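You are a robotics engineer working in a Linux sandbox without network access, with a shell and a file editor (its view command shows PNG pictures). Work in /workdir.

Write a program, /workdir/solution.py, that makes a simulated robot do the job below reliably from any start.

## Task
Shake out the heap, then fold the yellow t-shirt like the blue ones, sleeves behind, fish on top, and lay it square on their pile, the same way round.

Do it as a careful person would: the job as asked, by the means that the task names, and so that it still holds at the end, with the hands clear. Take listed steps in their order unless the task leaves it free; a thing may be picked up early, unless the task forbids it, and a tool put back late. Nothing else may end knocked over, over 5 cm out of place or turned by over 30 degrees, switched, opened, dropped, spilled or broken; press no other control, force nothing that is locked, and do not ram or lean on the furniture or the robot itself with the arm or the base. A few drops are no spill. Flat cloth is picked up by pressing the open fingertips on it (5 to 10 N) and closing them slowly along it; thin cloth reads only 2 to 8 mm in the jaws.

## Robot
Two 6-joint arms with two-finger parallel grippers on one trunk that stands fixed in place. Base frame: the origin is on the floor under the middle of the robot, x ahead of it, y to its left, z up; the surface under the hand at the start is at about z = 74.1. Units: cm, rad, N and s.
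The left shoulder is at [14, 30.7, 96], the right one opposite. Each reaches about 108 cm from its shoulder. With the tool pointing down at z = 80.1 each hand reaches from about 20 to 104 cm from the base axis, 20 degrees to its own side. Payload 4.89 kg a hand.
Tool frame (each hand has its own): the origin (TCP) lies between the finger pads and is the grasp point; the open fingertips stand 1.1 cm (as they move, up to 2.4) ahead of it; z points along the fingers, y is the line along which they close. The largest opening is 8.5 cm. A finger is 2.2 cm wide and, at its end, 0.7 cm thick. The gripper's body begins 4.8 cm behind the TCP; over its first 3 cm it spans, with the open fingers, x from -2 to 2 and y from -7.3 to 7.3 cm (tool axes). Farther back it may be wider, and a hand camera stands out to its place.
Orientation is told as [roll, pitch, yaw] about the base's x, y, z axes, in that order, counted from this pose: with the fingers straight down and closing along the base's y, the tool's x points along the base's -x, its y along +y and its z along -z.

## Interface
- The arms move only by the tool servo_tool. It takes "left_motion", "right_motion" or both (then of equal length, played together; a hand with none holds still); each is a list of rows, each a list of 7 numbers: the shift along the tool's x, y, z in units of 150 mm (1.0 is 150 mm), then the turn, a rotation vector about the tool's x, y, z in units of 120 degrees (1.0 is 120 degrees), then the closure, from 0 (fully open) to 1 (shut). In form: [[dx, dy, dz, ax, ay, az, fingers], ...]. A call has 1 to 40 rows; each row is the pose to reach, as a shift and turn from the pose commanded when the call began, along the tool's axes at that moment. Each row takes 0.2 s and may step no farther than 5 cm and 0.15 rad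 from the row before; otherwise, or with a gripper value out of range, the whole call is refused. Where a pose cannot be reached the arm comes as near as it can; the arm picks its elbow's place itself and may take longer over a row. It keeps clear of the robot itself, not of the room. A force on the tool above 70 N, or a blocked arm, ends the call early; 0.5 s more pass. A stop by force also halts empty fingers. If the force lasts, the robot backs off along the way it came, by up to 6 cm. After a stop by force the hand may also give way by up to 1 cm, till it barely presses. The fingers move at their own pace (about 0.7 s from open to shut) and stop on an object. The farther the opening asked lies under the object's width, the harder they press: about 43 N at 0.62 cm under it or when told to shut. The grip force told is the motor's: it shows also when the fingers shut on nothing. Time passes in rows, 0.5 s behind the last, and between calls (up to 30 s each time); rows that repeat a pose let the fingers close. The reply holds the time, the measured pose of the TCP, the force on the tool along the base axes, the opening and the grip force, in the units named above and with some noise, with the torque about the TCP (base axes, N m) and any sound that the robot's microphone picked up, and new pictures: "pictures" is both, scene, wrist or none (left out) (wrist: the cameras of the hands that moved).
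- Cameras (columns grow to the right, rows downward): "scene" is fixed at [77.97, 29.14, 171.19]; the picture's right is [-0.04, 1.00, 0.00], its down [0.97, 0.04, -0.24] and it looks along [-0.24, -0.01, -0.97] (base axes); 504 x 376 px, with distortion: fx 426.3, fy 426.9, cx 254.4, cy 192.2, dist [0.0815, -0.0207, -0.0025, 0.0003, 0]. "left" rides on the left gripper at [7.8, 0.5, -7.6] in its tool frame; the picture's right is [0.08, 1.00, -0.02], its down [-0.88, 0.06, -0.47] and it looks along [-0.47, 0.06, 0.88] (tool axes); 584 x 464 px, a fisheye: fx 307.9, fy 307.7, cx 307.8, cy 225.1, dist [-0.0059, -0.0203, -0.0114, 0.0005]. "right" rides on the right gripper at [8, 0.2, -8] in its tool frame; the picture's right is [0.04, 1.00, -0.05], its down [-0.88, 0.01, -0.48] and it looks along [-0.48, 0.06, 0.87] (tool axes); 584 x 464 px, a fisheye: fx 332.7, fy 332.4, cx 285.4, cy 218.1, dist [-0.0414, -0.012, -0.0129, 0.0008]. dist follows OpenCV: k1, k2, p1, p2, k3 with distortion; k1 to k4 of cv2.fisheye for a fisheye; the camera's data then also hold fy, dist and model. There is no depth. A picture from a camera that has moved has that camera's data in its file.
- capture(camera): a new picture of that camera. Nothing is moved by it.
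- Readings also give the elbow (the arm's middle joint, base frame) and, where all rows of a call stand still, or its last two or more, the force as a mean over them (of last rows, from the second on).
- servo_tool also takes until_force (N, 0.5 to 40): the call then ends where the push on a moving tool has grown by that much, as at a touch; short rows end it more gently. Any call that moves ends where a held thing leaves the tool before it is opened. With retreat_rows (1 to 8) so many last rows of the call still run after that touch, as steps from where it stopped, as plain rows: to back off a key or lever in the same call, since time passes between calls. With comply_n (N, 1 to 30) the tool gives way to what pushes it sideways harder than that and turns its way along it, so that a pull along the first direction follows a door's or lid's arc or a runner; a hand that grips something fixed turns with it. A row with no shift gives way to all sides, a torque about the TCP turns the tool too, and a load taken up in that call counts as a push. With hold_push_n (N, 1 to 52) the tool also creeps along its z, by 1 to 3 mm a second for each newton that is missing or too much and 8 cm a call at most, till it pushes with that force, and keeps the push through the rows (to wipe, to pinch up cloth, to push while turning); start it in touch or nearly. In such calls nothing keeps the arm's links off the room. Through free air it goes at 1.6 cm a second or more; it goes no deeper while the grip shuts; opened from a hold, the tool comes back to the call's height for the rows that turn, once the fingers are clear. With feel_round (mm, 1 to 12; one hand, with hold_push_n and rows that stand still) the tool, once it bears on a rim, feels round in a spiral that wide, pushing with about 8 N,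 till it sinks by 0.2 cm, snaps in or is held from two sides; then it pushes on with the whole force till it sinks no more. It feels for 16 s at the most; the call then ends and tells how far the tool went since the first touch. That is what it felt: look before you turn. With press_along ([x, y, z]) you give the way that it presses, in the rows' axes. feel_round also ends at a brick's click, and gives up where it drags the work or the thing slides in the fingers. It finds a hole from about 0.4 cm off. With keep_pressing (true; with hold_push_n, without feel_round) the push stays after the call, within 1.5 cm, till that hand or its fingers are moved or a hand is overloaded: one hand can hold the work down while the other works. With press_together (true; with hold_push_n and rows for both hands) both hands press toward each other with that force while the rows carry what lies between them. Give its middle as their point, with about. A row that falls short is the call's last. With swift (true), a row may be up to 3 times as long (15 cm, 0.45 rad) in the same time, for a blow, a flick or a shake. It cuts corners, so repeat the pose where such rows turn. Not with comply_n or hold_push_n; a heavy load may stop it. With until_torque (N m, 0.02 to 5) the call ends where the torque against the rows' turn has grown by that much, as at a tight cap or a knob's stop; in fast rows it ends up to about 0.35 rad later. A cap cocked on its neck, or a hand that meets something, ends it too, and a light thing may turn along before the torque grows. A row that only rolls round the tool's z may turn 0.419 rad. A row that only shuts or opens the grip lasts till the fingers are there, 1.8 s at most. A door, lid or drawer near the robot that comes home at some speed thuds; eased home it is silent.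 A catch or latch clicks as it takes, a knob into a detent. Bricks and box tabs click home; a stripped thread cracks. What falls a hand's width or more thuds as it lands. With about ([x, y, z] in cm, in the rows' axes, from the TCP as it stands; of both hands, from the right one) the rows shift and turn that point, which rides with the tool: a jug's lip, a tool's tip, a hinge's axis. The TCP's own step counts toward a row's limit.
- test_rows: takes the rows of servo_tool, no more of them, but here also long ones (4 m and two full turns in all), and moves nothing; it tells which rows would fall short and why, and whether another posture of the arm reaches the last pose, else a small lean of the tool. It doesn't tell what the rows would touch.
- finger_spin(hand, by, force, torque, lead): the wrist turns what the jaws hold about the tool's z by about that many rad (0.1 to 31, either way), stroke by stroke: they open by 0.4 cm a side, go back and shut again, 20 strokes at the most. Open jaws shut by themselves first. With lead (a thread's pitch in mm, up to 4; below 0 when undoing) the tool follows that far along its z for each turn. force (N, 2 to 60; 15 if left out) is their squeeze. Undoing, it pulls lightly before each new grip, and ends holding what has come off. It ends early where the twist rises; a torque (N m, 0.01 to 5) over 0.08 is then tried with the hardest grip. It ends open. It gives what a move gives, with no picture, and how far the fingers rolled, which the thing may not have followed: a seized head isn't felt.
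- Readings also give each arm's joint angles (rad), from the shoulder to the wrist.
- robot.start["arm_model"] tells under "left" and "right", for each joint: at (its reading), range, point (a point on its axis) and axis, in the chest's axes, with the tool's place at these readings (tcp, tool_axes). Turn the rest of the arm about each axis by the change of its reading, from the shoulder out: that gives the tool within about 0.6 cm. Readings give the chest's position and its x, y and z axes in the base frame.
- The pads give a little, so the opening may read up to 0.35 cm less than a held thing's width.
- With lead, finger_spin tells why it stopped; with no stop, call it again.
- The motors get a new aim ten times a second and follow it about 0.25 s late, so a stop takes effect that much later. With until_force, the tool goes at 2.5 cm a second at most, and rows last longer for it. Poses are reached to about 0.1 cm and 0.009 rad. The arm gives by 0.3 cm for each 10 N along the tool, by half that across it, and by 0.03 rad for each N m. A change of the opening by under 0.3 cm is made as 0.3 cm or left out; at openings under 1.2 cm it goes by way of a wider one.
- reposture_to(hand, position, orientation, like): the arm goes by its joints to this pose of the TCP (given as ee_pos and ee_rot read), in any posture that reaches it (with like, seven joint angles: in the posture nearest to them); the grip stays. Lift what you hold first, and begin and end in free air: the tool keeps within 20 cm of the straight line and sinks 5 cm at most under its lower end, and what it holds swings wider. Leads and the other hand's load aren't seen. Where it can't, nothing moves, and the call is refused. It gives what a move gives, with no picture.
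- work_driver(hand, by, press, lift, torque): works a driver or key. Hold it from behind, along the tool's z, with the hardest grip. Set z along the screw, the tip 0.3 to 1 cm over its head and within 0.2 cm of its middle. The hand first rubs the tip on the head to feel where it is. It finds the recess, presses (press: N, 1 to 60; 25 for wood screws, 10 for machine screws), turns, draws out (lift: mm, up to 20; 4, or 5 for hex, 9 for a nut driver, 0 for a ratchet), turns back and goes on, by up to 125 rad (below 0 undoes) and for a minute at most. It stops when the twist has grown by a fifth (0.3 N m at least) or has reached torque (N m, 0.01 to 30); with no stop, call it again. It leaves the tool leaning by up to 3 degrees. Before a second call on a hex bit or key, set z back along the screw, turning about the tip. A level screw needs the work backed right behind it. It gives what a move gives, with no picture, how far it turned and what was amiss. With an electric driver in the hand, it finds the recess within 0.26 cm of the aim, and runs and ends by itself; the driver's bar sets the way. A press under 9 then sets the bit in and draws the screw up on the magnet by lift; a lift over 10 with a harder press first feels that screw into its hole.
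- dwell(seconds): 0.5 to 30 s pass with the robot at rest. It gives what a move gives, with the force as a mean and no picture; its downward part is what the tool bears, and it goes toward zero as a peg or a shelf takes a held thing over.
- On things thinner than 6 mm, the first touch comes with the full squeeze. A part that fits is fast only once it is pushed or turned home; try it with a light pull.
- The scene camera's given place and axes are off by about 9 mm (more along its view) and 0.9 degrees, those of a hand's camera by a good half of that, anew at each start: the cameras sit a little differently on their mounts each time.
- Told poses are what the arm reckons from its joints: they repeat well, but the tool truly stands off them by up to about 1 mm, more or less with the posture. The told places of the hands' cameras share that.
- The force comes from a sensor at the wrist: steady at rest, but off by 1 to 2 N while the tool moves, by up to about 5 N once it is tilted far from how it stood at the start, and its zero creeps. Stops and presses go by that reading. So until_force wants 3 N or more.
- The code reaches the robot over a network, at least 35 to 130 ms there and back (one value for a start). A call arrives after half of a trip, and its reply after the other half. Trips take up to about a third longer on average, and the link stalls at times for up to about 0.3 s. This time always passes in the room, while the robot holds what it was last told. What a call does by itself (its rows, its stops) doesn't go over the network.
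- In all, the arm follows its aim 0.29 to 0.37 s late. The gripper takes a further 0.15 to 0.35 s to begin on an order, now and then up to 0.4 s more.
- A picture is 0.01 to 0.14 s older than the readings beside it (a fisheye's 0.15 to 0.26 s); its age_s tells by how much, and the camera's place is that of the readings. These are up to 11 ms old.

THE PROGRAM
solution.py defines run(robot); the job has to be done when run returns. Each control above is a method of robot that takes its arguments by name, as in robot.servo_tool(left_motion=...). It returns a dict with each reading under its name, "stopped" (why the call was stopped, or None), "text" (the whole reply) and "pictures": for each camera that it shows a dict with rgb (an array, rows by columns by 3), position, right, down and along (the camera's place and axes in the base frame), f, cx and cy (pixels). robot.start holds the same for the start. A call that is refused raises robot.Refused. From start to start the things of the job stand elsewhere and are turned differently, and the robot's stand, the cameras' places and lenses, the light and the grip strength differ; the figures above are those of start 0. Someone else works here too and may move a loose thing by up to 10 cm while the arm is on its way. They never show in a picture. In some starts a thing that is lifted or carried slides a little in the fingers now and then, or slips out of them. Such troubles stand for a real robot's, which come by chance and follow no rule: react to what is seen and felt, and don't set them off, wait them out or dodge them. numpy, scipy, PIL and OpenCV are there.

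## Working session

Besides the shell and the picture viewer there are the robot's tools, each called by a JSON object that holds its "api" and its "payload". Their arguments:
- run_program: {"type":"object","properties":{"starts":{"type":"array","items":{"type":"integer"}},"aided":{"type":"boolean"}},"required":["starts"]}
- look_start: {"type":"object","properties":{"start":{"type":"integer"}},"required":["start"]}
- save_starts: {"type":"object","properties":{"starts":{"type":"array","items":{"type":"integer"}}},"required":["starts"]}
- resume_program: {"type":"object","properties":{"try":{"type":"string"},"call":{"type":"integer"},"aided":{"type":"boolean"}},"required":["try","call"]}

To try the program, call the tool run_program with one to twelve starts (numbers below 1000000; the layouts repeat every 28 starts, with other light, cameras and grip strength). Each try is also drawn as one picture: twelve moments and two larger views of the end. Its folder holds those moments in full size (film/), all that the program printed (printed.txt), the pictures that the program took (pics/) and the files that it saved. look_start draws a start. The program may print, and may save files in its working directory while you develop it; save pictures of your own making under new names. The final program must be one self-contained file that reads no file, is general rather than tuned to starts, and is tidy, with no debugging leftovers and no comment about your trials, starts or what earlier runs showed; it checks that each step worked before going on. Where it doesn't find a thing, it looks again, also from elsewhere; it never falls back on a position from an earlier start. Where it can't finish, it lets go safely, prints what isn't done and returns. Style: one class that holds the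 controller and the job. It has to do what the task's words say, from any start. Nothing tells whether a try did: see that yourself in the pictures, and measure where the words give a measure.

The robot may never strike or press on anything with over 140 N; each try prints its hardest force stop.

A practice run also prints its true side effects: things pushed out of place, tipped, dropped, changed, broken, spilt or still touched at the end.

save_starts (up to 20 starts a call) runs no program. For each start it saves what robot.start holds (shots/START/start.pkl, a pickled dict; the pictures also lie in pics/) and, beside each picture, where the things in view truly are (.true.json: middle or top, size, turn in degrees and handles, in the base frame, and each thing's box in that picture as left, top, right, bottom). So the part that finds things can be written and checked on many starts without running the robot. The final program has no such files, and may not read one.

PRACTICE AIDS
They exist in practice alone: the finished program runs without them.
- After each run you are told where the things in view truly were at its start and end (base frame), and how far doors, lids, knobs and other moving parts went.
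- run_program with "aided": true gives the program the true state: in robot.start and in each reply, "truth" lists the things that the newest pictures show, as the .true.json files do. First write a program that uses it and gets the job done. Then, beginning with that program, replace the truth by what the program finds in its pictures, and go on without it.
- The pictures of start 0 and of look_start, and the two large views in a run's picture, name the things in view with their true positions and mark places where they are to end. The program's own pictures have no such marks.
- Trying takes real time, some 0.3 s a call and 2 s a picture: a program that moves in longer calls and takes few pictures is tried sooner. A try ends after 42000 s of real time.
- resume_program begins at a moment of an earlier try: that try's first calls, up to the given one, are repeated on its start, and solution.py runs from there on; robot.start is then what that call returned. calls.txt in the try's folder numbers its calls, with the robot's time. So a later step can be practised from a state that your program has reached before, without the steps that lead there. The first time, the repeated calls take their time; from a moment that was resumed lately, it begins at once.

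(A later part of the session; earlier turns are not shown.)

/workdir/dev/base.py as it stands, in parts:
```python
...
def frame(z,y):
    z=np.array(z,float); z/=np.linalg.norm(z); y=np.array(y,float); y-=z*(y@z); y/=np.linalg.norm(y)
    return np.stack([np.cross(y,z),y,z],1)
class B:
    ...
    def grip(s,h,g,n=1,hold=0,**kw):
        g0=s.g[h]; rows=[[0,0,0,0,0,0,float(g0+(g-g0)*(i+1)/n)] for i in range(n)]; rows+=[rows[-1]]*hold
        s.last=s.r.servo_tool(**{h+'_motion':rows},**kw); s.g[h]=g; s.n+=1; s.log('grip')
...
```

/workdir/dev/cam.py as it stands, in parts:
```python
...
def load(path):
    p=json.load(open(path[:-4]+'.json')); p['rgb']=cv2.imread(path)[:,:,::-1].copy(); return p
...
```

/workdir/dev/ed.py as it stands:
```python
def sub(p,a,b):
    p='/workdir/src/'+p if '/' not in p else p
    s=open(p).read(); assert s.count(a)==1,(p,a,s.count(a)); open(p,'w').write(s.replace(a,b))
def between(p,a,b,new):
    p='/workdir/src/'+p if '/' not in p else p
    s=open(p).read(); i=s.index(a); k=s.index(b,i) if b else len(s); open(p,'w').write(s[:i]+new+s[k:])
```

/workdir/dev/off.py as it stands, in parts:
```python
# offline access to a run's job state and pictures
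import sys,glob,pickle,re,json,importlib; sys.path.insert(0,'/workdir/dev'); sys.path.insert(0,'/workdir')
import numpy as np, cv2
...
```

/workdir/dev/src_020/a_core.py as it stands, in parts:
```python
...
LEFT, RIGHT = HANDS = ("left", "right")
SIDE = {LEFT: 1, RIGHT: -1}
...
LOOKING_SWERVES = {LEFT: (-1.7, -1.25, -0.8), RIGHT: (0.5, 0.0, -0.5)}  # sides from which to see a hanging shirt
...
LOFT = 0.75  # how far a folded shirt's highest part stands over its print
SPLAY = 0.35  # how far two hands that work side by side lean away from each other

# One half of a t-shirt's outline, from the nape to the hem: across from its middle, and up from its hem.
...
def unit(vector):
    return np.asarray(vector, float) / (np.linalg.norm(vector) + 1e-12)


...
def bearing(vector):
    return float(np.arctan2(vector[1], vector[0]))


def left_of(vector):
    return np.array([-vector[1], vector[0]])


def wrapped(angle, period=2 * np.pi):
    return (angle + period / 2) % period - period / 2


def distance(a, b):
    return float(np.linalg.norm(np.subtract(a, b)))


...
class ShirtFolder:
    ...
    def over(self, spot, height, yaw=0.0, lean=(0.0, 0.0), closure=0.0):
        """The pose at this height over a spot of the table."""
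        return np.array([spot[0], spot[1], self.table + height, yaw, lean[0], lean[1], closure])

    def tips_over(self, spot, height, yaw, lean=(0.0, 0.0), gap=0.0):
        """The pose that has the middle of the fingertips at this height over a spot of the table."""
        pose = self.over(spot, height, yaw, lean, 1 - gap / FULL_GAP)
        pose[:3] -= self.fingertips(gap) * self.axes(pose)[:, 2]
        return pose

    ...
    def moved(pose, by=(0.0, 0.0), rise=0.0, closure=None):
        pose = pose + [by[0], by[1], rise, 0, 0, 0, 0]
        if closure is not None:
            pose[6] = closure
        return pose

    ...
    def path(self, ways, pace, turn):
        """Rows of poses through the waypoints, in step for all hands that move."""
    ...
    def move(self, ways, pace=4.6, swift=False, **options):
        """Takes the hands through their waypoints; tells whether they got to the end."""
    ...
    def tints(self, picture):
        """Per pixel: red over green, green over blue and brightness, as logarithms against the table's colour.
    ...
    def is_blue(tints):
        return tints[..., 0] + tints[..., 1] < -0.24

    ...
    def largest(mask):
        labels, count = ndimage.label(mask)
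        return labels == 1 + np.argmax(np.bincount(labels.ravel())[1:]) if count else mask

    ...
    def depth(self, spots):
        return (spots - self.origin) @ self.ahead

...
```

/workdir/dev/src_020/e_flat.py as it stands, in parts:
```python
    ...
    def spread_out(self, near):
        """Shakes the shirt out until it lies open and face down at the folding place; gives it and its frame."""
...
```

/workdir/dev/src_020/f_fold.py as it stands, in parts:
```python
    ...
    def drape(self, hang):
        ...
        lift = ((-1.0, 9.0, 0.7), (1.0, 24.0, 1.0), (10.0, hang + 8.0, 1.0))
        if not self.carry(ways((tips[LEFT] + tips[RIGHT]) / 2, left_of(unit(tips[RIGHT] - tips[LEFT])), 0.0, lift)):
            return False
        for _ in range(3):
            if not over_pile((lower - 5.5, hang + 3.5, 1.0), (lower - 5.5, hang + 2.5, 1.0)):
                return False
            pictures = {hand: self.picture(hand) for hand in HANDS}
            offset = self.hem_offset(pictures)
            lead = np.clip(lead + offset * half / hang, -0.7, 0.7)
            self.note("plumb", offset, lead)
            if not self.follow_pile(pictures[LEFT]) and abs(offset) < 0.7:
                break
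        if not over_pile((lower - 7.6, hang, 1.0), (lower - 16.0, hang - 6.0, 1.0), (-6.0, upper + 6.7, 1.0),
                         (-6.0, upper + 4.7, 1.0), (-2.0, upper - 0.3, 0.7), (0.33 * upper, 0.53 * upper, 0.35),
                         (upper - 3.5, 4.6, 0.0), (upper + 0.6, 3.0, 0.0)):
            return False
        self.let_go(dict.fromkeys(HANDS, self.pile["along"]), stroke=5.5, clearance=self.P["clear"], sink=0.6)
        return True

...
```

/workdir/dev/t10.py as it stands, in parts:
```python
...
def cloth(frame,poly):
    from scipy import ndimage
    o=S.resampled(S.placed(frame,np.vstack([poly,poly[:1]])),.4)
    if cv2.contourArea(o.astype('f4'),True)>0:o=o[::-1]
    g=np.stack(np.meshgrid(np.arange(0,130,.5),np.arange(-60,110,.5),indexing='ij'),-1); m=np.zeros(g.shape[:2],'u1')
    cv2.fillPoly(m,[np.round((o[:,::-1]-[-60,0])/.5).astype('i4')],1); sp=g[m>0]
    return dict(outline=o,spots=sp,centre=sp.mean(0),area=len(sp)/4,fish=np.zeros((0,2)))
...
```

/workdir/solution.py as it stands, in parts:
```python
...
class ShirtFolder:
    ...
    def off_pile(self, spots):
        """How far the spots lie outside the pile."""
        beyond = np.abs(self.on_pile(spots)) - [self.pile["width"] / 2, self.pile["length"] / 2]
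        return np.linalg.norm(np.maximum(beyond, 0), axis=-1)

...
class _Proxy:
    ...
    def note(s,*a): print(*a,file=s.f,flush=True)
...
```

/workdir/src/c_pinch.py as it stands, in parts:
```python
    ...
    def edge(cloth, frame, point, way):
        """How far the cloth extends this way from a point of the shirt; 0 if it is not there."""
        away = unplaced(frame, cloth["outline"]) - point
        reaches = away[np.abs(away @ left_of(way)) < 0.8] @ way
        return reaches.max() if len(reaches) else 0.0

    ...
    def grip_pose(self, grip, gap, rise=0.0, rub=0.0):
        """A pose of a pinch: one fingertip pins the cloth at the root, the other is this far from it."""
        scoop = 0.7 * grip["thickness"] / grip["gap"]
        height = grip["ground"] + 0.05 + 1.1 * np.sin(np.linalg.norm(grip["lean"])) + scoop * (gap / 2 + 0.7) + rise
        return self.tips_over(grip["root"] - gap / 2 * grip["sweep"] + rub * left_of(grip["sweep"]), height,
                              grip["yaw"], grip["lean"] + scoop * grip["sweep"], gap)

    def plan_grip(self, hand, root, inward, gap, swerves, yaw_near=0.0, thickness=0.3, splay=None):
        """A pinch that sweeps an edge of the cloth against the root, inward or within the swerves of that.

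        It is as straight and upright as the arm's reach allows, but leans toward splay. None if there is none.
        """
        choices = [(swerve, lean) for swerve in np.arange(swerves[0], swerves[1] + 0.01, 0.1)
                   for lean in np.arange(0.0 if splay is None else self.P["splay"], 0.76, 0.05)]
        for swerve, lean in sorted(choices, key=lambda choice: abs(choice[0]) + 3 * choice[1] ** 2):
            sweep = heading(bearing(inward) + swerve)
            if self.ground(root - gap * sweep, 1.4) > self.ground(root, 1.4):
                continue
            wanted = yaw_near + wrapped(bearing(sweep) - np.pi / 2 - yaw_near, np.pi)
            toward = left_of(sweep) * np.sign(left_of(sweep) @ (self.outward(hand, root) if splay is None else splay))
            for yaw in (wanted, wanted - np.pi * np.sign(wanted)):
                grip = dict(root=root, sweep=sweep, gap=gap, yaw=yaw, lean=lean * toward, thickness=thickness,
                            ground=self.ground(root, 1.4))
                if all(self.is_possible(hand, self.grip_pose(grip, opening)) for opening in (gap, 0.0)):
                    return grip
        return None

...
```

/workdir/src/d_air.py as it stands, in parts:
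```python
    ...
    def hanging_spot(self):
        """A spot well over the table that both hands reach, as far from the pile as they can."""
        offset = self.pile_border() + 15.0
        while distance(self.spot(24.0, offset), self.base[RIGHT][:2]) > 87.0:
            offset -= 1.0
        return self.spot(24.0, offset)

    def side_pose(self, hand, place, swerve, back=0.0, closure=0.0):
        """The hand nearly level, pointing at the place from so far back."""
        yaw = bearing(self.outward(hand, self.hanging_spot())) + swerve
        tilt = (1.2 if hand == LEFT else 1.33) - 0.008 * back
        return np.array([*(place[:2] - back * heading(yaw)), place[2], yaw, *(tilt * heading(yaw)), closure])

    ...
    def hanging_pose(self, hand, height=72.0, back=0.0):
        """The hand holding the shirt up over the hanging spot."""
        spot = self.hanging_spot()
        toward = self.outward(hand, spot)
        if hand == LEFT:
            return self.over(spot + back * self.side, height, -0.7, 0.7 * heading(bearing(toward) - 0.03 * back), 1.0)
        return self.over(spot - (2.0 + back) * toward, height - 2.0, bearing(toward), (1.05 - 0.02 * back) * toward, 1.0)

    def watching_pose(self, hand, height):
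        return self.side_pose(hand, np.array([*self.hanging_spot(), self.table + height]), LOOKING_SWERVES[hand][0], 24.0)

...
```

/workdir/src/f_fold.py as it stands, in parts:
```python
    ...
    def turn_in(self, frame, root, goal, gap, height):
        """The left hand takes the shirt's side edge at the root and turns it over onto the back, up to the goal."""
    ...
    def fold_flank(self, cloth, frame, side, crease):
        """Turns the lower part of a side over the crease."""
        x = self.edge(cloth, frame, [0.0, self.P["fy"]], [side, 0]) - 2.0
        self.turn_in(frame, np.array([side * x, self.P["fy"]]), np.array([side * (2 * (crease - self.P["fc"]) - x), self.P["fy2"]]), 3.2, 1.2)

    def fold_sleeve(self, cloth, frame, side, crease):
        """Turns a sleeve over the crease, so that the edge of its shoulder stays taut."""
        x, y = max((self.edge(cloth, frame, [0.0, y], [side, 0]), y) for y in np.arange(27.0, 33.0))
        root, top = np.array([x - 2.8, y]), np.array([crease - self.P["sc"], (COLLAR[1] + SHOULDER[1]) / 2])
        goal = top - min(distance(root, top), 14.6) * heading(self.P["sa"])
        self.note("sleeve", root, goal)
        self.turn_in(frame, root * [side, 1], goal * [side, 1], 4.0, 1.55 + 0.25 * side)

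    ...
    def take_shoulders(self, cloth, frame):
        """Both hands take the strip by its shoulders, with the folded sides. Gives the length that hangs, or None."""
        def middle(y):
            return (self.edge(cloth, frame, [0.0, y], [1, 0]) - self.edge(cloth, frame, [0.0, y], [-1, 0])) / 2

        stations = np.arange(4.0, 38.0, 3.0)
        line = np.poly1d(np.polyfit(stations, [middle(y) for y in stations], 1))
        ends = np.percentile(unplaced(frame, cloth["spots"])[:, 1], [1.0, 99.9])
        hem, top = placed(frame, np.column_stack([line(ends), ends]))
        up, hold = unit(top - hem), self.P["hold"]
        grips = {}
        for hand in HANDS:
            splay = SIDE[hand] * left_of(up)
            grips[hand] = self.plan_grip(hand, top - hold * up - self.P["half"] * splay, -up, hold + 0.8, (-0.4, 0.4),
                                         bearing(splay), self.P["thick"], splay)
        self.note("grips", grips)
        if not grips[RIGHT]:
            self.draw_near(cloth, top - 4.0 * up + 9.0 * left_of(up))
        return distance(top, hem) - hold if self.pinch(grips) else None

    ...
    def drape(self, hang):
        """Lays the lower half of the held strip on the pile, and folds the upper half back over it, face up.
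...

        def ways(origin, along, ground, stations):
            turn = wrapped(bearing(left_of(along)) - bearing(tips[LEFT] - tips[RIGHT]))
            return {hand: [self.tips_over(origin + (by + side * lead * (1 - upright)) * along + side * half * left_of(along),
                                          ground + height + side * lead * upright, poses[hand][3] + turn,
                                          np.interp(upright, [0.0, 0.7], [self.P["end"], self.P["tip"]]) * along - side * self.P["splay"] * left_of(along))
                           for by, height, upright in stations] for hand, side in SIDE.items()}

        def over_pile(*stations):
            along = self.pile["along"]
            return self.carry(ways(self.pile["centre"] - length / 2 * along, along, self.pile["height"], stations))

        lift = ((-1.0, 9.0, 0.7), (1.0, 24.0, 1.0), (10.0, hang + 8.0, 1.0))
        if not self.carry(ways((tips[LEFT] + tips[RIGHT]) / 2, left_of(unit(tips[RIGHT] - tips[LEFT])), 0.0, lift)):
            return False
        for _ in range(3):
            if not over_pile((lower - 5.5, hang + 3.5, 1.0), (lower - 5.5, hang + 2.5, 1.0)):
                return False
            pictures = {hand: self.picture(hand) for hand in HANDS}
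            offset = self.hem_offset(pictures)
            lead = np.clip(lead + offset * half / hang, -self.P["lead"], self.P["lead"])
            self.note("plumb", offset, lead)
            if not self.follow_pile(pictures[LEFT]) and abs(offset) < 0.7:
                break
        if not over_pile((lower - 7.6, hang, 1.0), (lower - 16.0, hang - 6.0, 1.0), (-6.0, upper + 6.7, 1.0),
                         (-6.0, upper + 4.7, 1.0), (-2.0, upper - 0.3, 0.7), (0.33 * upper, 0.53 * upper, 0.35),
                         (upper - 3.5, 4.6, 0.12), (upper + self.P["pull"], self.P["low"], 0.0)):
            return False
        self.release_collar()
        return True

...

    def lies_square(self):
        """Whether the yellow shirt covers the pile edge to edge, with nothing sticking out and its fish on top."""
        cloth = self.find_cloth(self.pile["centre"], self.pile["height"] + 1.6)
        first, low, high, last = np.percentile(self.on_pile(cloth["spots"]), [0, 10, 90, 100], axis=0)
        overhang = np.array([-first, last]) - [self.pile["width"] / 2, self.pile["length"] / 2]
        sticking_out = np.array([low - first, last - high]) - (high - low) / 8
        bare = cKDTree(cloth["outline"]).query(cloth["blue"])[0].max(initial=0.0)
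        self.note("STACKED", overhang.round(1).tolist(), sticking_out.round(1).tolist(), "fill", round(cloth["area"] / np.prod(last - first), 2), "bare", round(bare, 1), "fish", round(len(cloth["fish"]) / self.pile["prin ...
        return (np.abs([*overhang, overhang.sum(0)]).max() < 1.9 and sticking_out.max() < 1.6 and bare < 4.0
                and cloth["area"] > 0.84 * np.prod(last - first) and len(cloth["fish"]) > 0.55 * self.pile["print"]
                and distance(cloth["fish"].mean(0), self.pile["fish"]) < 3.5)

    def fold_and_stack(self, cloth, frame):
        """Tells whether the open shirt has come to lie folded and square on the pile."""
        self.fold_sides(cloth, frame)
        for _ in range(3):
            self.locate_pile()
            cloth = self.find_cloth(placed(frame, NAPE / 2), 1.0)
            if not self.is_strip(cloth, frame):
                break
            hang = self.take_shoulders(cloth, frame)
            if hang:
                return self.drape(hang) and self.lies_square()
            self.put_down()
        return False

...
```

View /workdir/v/a.png

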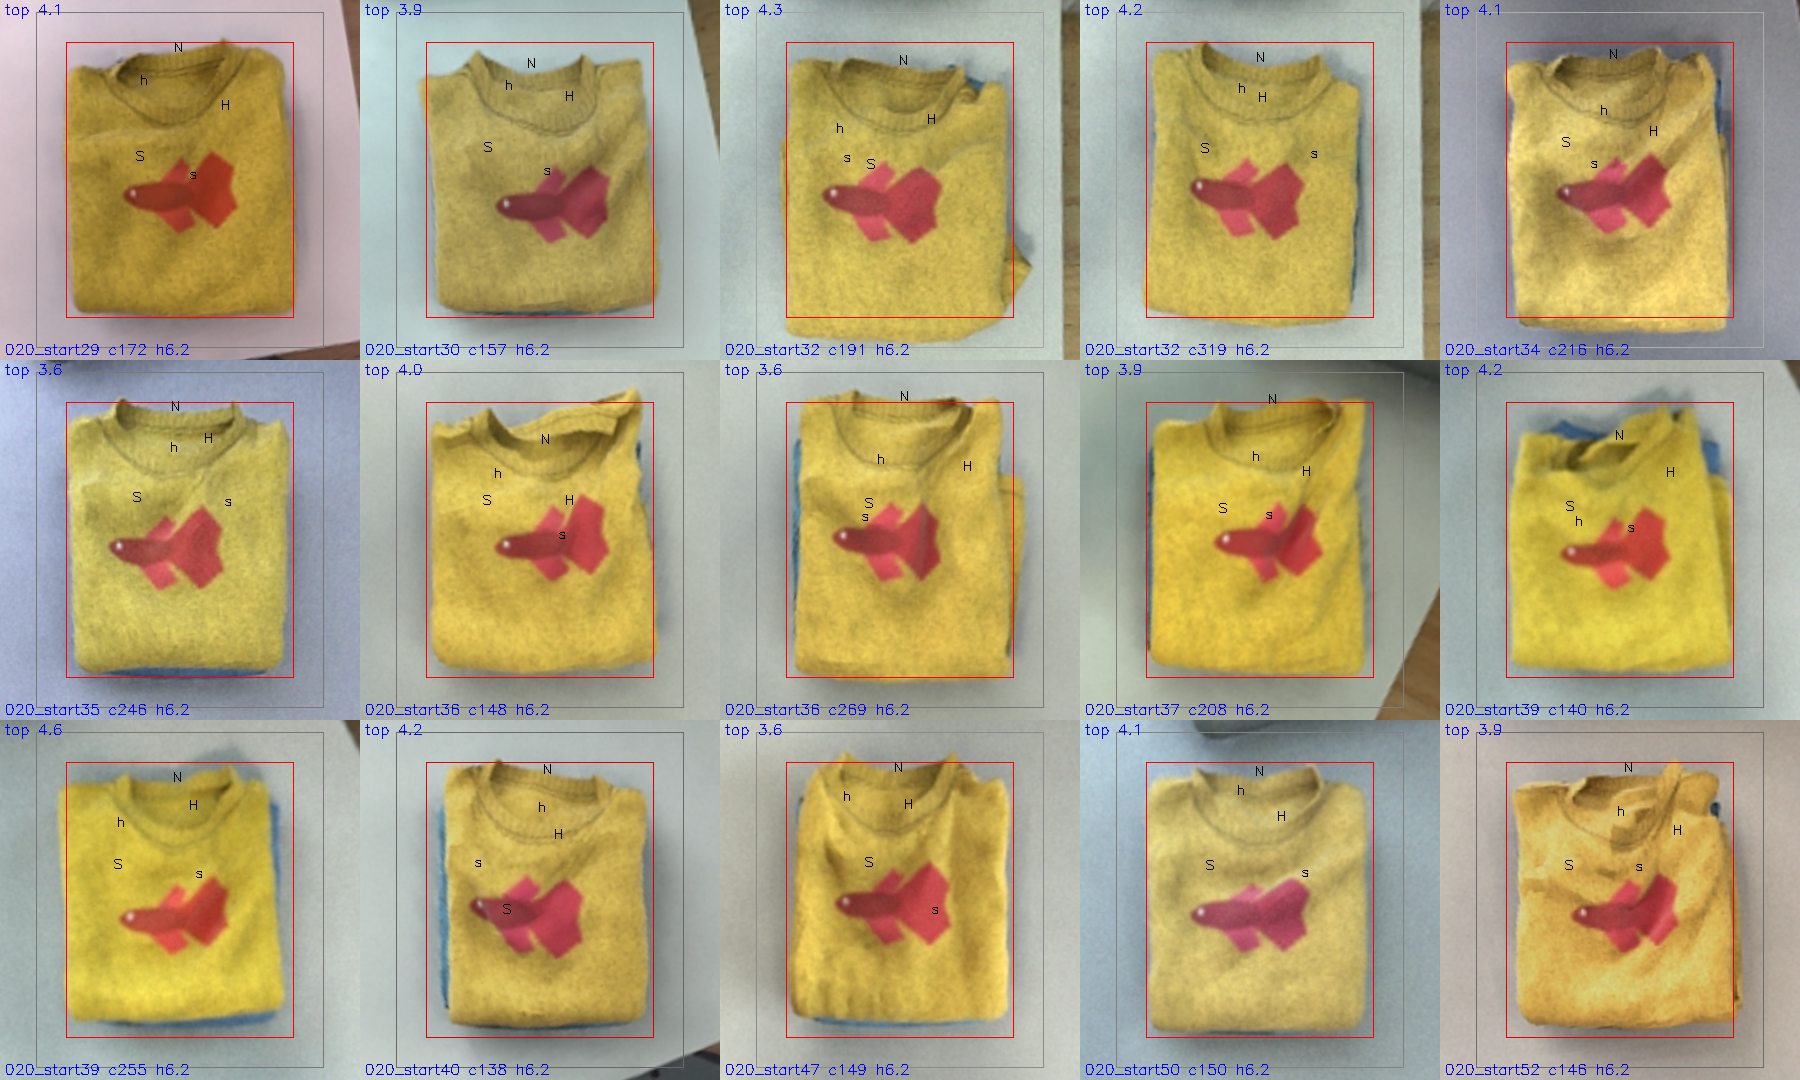

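```bash
cd /workdir && cp -r src dev/src_027 && cat > /tmp/e.py <<'EOF'
import sys; sys.path.insert(0,'/workdir/dev')
from ed import *
sub('a_core.py','''SPLAY = 0.35  # how far two hands that work side by side lean away from each other
''','''SPLAY = 0.4  # how far two hands that work side by side lean away from each other
HOLD = 5.4  # how far under its top edge, and how far from its middle, the folded strip is held
ROUNDS = 4  # how often the shirt is folded anew before giving up
''')
sub('c_pinch.py','self.P["splay"]','SPLAY')
sub('f_fold.py','''        x = self.edge(cloth, frame, [0.0, self.P["fy"]], [side, 0]) - 2.0
        self.turn_in(frame, np.array([side * x, self.P["fy"]]), np.array([side * (2 * (crease - self.P["fc"]) - x), self.P["fy2"]]), 3.2, 1.2)
''','''        y = 7.0
        x = self.edge(cloth, frame, [0.0, y], [side, 0]) - 2.0
        self.turn_in(frame, np.array([side * x, y]), np.array([side * (2 * (crease - 1.1) - x), y]), 3.2, 1.2)
''')
sub('f_fold.py','self.P["sc"]','0.2')
sub('f_fold.py','self.P["sa"]','0.58')
sub('f_fold.py','''        up, hold = unit(top - hem), self.P["hold"]
''','''        up = unit(top - hem)
''')
sub('f_fold.py','''self.plan_grip(hand, top - hold * up - self.P["half"] * splay, -up, hold + 0.8, (-0.4, 0.4),
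                                         bearing(splay), self.P["thick"], splay)''','''self.plan_grip(hand, top - HOLD * (up + splay), -up, HOLD + 0.8, (-0.4, 0.4),
                                         bearing(splay), splay)''')
sub('f_fold.py','distance(top, hem) - hold if','distance(top, hem) - HOLD if')
sub('f_fold.py','self.P["hold"]','HOLD')
sub('f_fold.py','''np.interp(upright, [0.0, 0.7], [self.P["end"], self.P["tip"]]) * along - side * self.P["splay"] * left_of(along))''','''0.3 * min(upright / 0.7, 1.0) * along - side * SPLAY * left_of(along))''')
sub('f_fold.py','-self.P["lead"], self.P["lead"]','-0.7, 0.7')
sub('f_fold.py','upper + self.P["pull"], self.P["low"]','upper + 0.6, 3.0')
sub('c_pinch.py','yaw_near=0.0, thickness=0.3, splay=None','yaw_near=0.0, splay=None')
sub('c_pinch.py','''lean=lean * toward, thickness=thickness,
                            ground=self.ground(root, 1.4))''','''lean=lean * toward, ground=self.ground(root, 1.4))''')
sub('c_pinch.py','0.7 * grip["thickness"] / grip["gap"]','0.21 / grip["gap"]')
EOF
python3 /tmp/e.py; grep -n 'self.P\[' src/*.py; grep -n "thickness" src/*.py; awk 'length>120' src/*.py | grep -v self.note
```

```text
        """With the TCP at this place, for each of the leans: the arm's bearing, and how much farther it could stretch."""
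        blue = self.largest(ndimage.binary_opening(self.is_blue(tints) & (tints[..., 2] > -1.3) & on_table, iterations=3))
        corners = np.array([[10.0, 2.3, -6.6], [10.0, -2.3, -6.6], [0.0, 6.5, -4.0], [0.0, -6.5, -4.0], [-11.5, 0.0, -14.0]])
        return self.over(spot - (2.0 + back) * toward, height - 2.0, bearing(toward), (1.05 - 0.02 * back) * toward, 1.0)
        return self.side_pose(hand, np.array([*self.hanging_spot(), self.table + height]), LOOKING_SWERVES[hand][0], 24.0)
        opened = [self.moved(self.hanging_pose(giver, 55.0, back), closure=0.0) for back in (16.2, 16.4, 16.6, 17.0, 26.0)]
        self.move({giver: opened + [self.watching_pose(giver, 29.0)] * 2, taker: waiting + [self.hanging_pose(taker)] * 2})
        room = [by for by in np.arange(1.0, 7.1) if self.off_pile(spot + by * way) > 3 and self.depth(spot + by * way) > 1]
        widths = [frame[3] * sum(self.edge(cloth, frame, [0.0, y], [side, 0]) for side in (-1, 1)) for y in range(5, 38, 4)]
            return {hand: [self.tips_over(origin + (by + side * lead * (1 - upright)) * along + side * half * left_of(along),
```

```bash
cd /workdir && grep STACKED runs/020_start50/log.txt | sed "s/.*{'name/{'name/"; cat runs/020_start50/printed.txt; ls runs/020_start50; cat dev/hm.py; cat dev/fin.py; python3 -c "
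import json;d=json.load(open('shots/0/pics/000_scene.true.json'));print(json.dumps(d)[:3000])" 2>/dev/null || ls shots/0 shots/0/pics
```

```text
{'name': 'yellow t-shirt', 'centre': [64.9, -11.9, 80.6], 'corners': [[52.9, -17.3, 79.6], [71.6, -23.8, 80.2], [77.7, -6.9, 81.1], [58.4, -0.5, 80.2]], 'top_z': 83.2, 'own_corners': [[74.5, -13.6, 79.8], [71.4, -16.1, 80.3], [69.3, -9.2, 80.7], [66.3, -16.6, 80.1]], 'lies_open': 0.27, 'neck': [75.5, -15.5, 79.9]}
The yellow t-shirt lies folded on the pile.
calls.txt
film
film.png
log.txt
pics
printed.txt
solution.py
states.pkl
# hm.py runs... : stereo height maps
from fin import *
from scipy import ndimage as nd
def hmap(r,cs):
    V=[at(r,c) for c in cs]; j=V[0][0]; e=j.pile['along']; a=-S.left_of(e); o=j.pile['centre']
    X,Y=np.meshgrid(np.arange(-14,14,.1),np.arange(14,-14,-.1)); P=o+X[...,None]*a+Y[...,None]*e
    hs=np.arange(0,6.01,.1); C=[]; G=[np.log(p['rgb'][...,:2].astype('f4').mean(2)+5) for _,p,_ in V]
    def warp(p,g,h):
        cc,rr,ok=j.project(p,np.dstack([P,j.table+4.2+h+0*X])); return cv2.remap(g,cc.astype('f4'),rr.astype('f4'),cv2.INTER_LINEAR)
    B=lambda x,s:cv2.GaussianBlur(x,(0,0),s)
    for h in hs:
        I=[warp(p,g,h) for (_,p,_),g in zip(V,G)]; I=[B(i,.7)-B(i,4) for i in I]; I=[i/np.sqrt(B(i*i,3)+1e-5) for i in I]
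        C.append(B(np.var(I,0),5))
    H=nd.median_filter(hs[np.argmin(C,0)],7); p=V[0][1]
    rgb=warp(p,p['rgb'],B(H,3)); T=warp(p,j.tints(p),B(H,3)); m=nd.binary_erosion(nd.binary_fill_holes(j.largest(j.is_yellow(T))),iterations=6)
    return H,m,rgb
if __name__=='__main__':
  ims=[]; N=400
  for r in sys.argv[1:]:
    cs=calls(r,'stereo'); ins=calls(r,'inspect')
    for k in range(0,len(cs),4):
        H,m,rgb=hmap(r,cs[k:k+4]); j=at(r,cs[k])[0]
        mi=nd.binary_erosion(m,iterations=8); sl=np.hypot(*np.gradient(nd.gaussian_filter(H,4),.1))[mi]
        txt='p5 %.1f p50 %.1f p95 %.1f sd %.2f slope %.2f >30: %.2f'%(*np.percentile(H[mi],[5,50,95]),H[mi].std(),sl.mean(),(sl>.577).mean()); print(r,txt)
        col=cv2.applyColorMap(np.clip((H-.5)/4*255,0,255).astype('u1'),cv2.COLORMAP_TURBO)[...,::-1]*m[...,None].astype('u1')
        im=pileview(r,cs[k],6.6,14,14); ims+=[cv2.resize(im,(N,N)),cv2.resize(col,(N,N))]
        for c in ins[k//2:k//2+2]:
            p=at(r,c)[1]; ims.append(cv2.resize(p['rgb'][0:340,138:478][::-1,::-1],(N,N),interpolation=cv2.INTER_CUBIC))
  tile('v/a.png',ims,4)
  ims=[]
  for r in sys.argv[1:]:
    for c in calls(r,'drape')[-2:]: ims.append(cv2.resize(at(r,c)[1]['rgb'][:380,110:490],(N,N)))
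  if ims:
    a=cv2.imread('v/a.png')[...,::-1]; ims+=[ims[0]*0]*(-len(ims)%4); save('v/a.png',np.vstack([a]+[np.hstack(ims[i:i+4]) for i in range(0,len(ims),4)]))
from off import *
def pileview(r,c,h=5.0,k=12,half=17):
    j,p,t=at(r,c); b=j._blue; o=np.array(b['centre'][:2]); e=S.heading(np.radians(b['yaw']+90)); a=-S.left_of(e)
    X,Y=np.meshgrid(np.arange(-half,half,1/k),np.arange(half,-half,-1/k)); P=o+X[...,None]*a+Y[...,None]*e
    cc,rr,ok=j.project(p,np.dstack([P,np.full_like(X,j.table+h)])); im=cv2.remap(p['rgb'],cc.astype('f4'),rr.astype('f4'),cv2.INTER_CUBIC)
    px=lambda x,y:(int((x+half)*k),int((half-y)*k)); w,l=b['size'][0]/2,b['size'][1]/2
    cv2.rectangle(im,px(-w,l),px(w,-l),(255,0,0)); cv2.rectangle(im,px(-w-2.5,l+2.5),px(w+2.5,-l-2.5),(120,120,120))
    if t:
        for q,n in zip(t['own_corners']+[t['neck']],'hHSsN'): d=np.array(q[:2])-o; x,y=px(d@a,d@e); cv2.putText(im,n,(x-4,y+4),0,.45,(0,0,0))
    cv2.putText(im,f'{r} c{c} h{h}',(4,im.shape[0]-6),0,.5,(0,0,255)); return im
if __name__=='__main__':
    tile('v/a.png',[pileview(sys.argv[1],int(c),h) for c in sys.argv[2:] for h in(3.0,4.5,6)],3)
{"time_s": 0.0, "things": [{"name": "yellow t-shirt", "centre": [72.0, 29.4, 76.9], "corners": [[64.9, 23.7, 75.9], [76.8, 19.5, 76.9], [81.9, 36.1, 74.5], [66.2, 38.3, 78.1]], "top_z": 84.1, "own_corners": [[82.2, 30.1, 74.3], [78.3, 23.7, 74.3], [75.3, 19.5, 75.5], [69.3, 35.0, 74.2]], "lies_open": 0.21, "neck": [68.4, 25.2, 76.1], "box": [206, 227, 301, 325]}, {"name": "folded blue t-shirt", "centre": [71.6, 5.4, 77.2], "size": [18.9, 22.9, 2.1], "yaw": -90.0, "tilt": 0, "foot_top_z": [76.2, 78.3], "box": [97, 211, 187, 319]}, {"name": "folded blue t-shirt", "centre": [72.6, 5.6, 75.1], "size": [18.9, 22.9, 2.1], "yaw": -93.0, "tilt": 0, "foot_top_z":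 [73.9, 76.4], "box": [118, 221, 193, 322]}]}
```

```bash
cd /workdir && cat > /tmp/e.py <<'EOF'
import sys; sys.path.insert(0,'/workdir/dev')
from ed import *
sub('a_core.py','''ROUNDS = 4  # how often the shirt is folded anew before giving up
''','''LEEWAYS = (0.0, 0.2, 0.6, 1.0, 1.0)  # one for each time the shirt may be folded: the first folds are judged the hardest
''')
sub('f_fold.py','def lies_square(self):','def lies_square(self, leeway):')
between('f_fold.py','        return (np.abs([*overhang','    def fold_and_stack','''        allowed = np.array([[0.85, 0.85], [0.85, 1.45]]) + 0.45 * leeway  # the last is the collar, over the shoulders
        return (np.abs([*overhang, overhang.sum(0)]).max() < 1.7 + 0.5 * leeway and (sticking_out < allowed).all()
                and cloth["area"] > (0.875 - 0.035 * leeway) * np.prod(last - first) and bare < 4.0
                and len(cloth["fish"]) > 0.55 * self.pile["print"]
                and distance(cloth["fish"].mean(0), self.pile["fish"]) < 3.5)

''')
sub('f_fold.py','''    def fold_and_stack(self, cloth, frame):
        """Tells whether the open shirt has come to lie folded and square on the pile."""''','''    def fold_and_stack(self, cloth, frame):
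        """Folds the open shirt onto the pile; tells whether it got there."""''')
sub('f_fold.py','return self.drape(hang) and self.lies_square()','return self.drape(hang)')
sub('f_fold.py','''            for _ in range(3):
                if self.fold_and_stack(*self.spread_out(near)):''','''            for leeway in LEEWAYS:
                if self.fold_and_stack(*self.spread_out(near)) and self.lies_square(leeway):''')
# long lines
sub('a_core.py','"""With the TCP at this place, for each of the leans: the arm\'s bearing, and how much farther it could stretch."""','"""With the TCP at this place, for each lean: the arm\'s bearing, and how much farther it could stretch."""')
sub('c_pinch.py','''        blue = self.largest(ndimage.binary_opening(self.is_blue(tints) & (tints[..., 2] > -1.3) & on_table, iterations=3))
''','''        blue = self.is_blue(tints) & (tints[..., 2] > -1.3) & on_table
        blue = self.largest(ndimage.binary_opening(blue, iterations=3))
''')
sub('c_pinch.py','np.array([[10.0, 2.3, -6.6], [10.0, -2.3, -6.6], [0.0, 6.5, -4.0], [0.0, -6.5, -4.0], [-11.5, 0.0, -14.0]])','np.array([[10, 2.3, -6.6], [10, -2.3, -6.6], [0, 6.5, -4], [0, -6.5, -4], [-11.5, 0, -14]])')
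sub('d_air.py','''        return self.over(spot - (2.0 + back) * toward, height - 2.0, bearing(toward), (1.05 - 0.02 * back) * toward, 1.0)
''','''        lean = (1.05 - 0.02 * back) * toward
        return self.over(spot - (2.0 + back) * toward, height - 2.0, bearing(toward), lean, 1.0)
''')
sub('d_air.py','''        return self.side_pose(hand, np.array([*self.hanging_spot(), self.table + height]), LOOKING_SWERVES[hand][0], 24.0)
''','''        place = np.array([*self.hanging_spot(), self.table + height])
        return self.side_pose(hand, place, LOOKING_SWERVES[hand][0], 24.0)
''')
sub('d_air.py','''        opened = [self.moved(self.hanging_pose(giver, 55.0, back), closure=0.0) for back in (16.2, 16.4, 16.6, 17.0, 26.0)]
''','''        opened = [self.moved(self.hanging_pose(giver, 55.0, back), closure=0.0)
                  for back in (16.2, 16.4, 16.6, 17.0, 26.0)]
''')
sub('d_air.py','''        self.move({giver: opened + [self.watching_pose(giver, 29.0)] * 2, taker: waiting + [self.hanging_pose(taker)] * 2})
''','''        self.move({giver: opened + [self.watching_pose(giver, 29.0)] * 2,
                   taker: waiting + [self.hanging_pose(taker)] * 2})
''')
sub('e_flat.py','''        room = [by for by in np.arange(1.0, 7.1) if self.off_pile(spot + by * way) > 3 and self.depth(spot + by * way) > 1]
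''','''        room = [by for by in np.arange(1.0, 7.1)
                if self.off_pile(spot + by * way) > 3 and self.depth(spot + by * way) > 1]
''')
sub('f_fold.py','''        widths = [frame[3] * sum(self.edge(cloth, frame, [0.0, y], [side, 0]) for side in (-1, 1)) for y in range(5, 38, 4)]
''','''        widths = [frame[3] * sum(self.edge(cloth, frame, [0.0, y], [side, 0]) for side in (-1, 1))
                  for y in range(5, 38, 4)]
''')
between('f_fold.py','        def ways(origin, along, ground, stations):','        def over_pile','''        def ways(origin, along, ground, stations):
            left = left_of(along)
            turn = wrapped(bearing(left) - bearing(tips[LEFT] - tips[RIGHT]))
            return {hand: [self.tips_over(origin + (by + side * lead * (1 - upright)) * along + side * half * left,
                                          ground + height + side * lead * upright, poses[hand][3] + turn,
                                          0.3 * min(upright / 0.7, 1.0) * along - side * SPLAY * left)
                           for by, height, upright in stations] for hand, side in SIDE.items()}

''')
EOF
python3 /tmp/e.py
cat > dev/final.sh <<'EOF'
#!/bin/bash
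cd /workdir; cat src/[a-z]_*.py | grep -v '^ *self\.note(' > solution.py; python3 -m py_compile solution.py; python3 -m pyflakes solution.py 2>/dev/null; awk 'length>120' solution.py; grep -n "note\|truth\|\.P\[" solution.py; wc -l solution.py; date
EOF
chmod +x dev/final.sh; dev/final.sh; cat dev/t10.py
```

```text
1139 solution.py
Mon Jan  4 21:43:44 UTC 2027
from off import *
from fake import setup
import time
np.set_printoptions(precision=2,suppress=True)
def cloth(frame,poly):
    from scipy import ndimage
    o=S.resampled(S.placed(frame,np.vstack([poly,poly[:1]])),.4)
    if cv2.contourArea(o.astype('f4'),True)>0:o=o[::-1]
    g=np.stack(np.meshgrid(np.arange(0,130,.5),np.arange(-60,110,.5),indexing='ij'),-1); m=np.zeros(g.shape[:2],'u1')
    cv2.fillPoly(m,[np.round((o[:,::-1]-[-60,0])/.5).astype('i4')],1); sp=g[m>0]
    return dict(outline=o,spots=sp,centre=sp.mean(0),area=len(sp)/4,fish=np.zeros((0,2)))
for n in map(int,sys.argv[1:]) if sys.argv[1:] else range(28):
    f,j=setup(S,n); j.follow_pile=lambda p:False; j.hem_offset=lambda p:1.0; j.picture=lambda h:None; j.middle=[(20.,25.),(21.5,16.5)]; notes=[]; j.note=lambda *a:notes.append(a)
    b=[t for t in f.things if 'basket' in t['name']]
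    if b:
        b=b[0]; e=S.heading(np.radians(b['yaw'])); j.obstacles=np.array([np.array(b['centre'][:2])+u*b['size'][0]/2*e+v*b['size'][1]/2*S.left_of(e) for u in(-1,0,1) for v in(-1,0,1)])
    t=time.time(); g=j.folding_place(); dt=time.time()-t
    G=g; c=cloth(g,S.both_sides(S.HALF_SHIRT))
    print(n,'vm %.0f'%j.pile_border(),'ahead %.2f'%S.bearing(j.ahead),'along %.2f'%S.bearing(j.pile['along']),'goal',g,'off %.1f'%j.off_pile(c['outline']).min(),'depth %.0f..%.0f'%(j.depth(c['outline']).min(),j.depth(c['outline']).max()),'%.1fs'%dt)
    j.move({'right':j.rest_pose(),'left':j.viewpoint('left',c['centre'],44,0)})
    r=[]
    j.lay_by_shoulders(c,g); r.append([a[1] for a in notes if a[0]=='first'])
    j.move({'right':j.rest_pose(),'left':j.viewpoint('left',c['centre'],44,0)})
    for side in(-1,1):
        for fn in(j.fold_flank,j.fold_sleeve): fn(c,g,side,9.2); j.move({'left':j.viewpoint('left',c['centre'],44,0)})
    c2=cloth(g,np.array([[-9,0],[-9,41],[9,41],[9,0.]]))
    hang=j.take_shoulders(c2,g); r.append(hang and j.drape(hang)); j.move({'right':j.rest_pose(),'left':j.viewpoint('left',j.pile['centre'],44,0)})
    print('    ',r,f.warn); print('    ',[[g and (round(float(S.wrapped(S.bearing(g['sweep'])-G[2],np.pi)),1),round(float(np.linalg.norm(g['lean'])),2)) for g in a[-1].values()] for a in notes if a[0]=='grips'][:3])
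```

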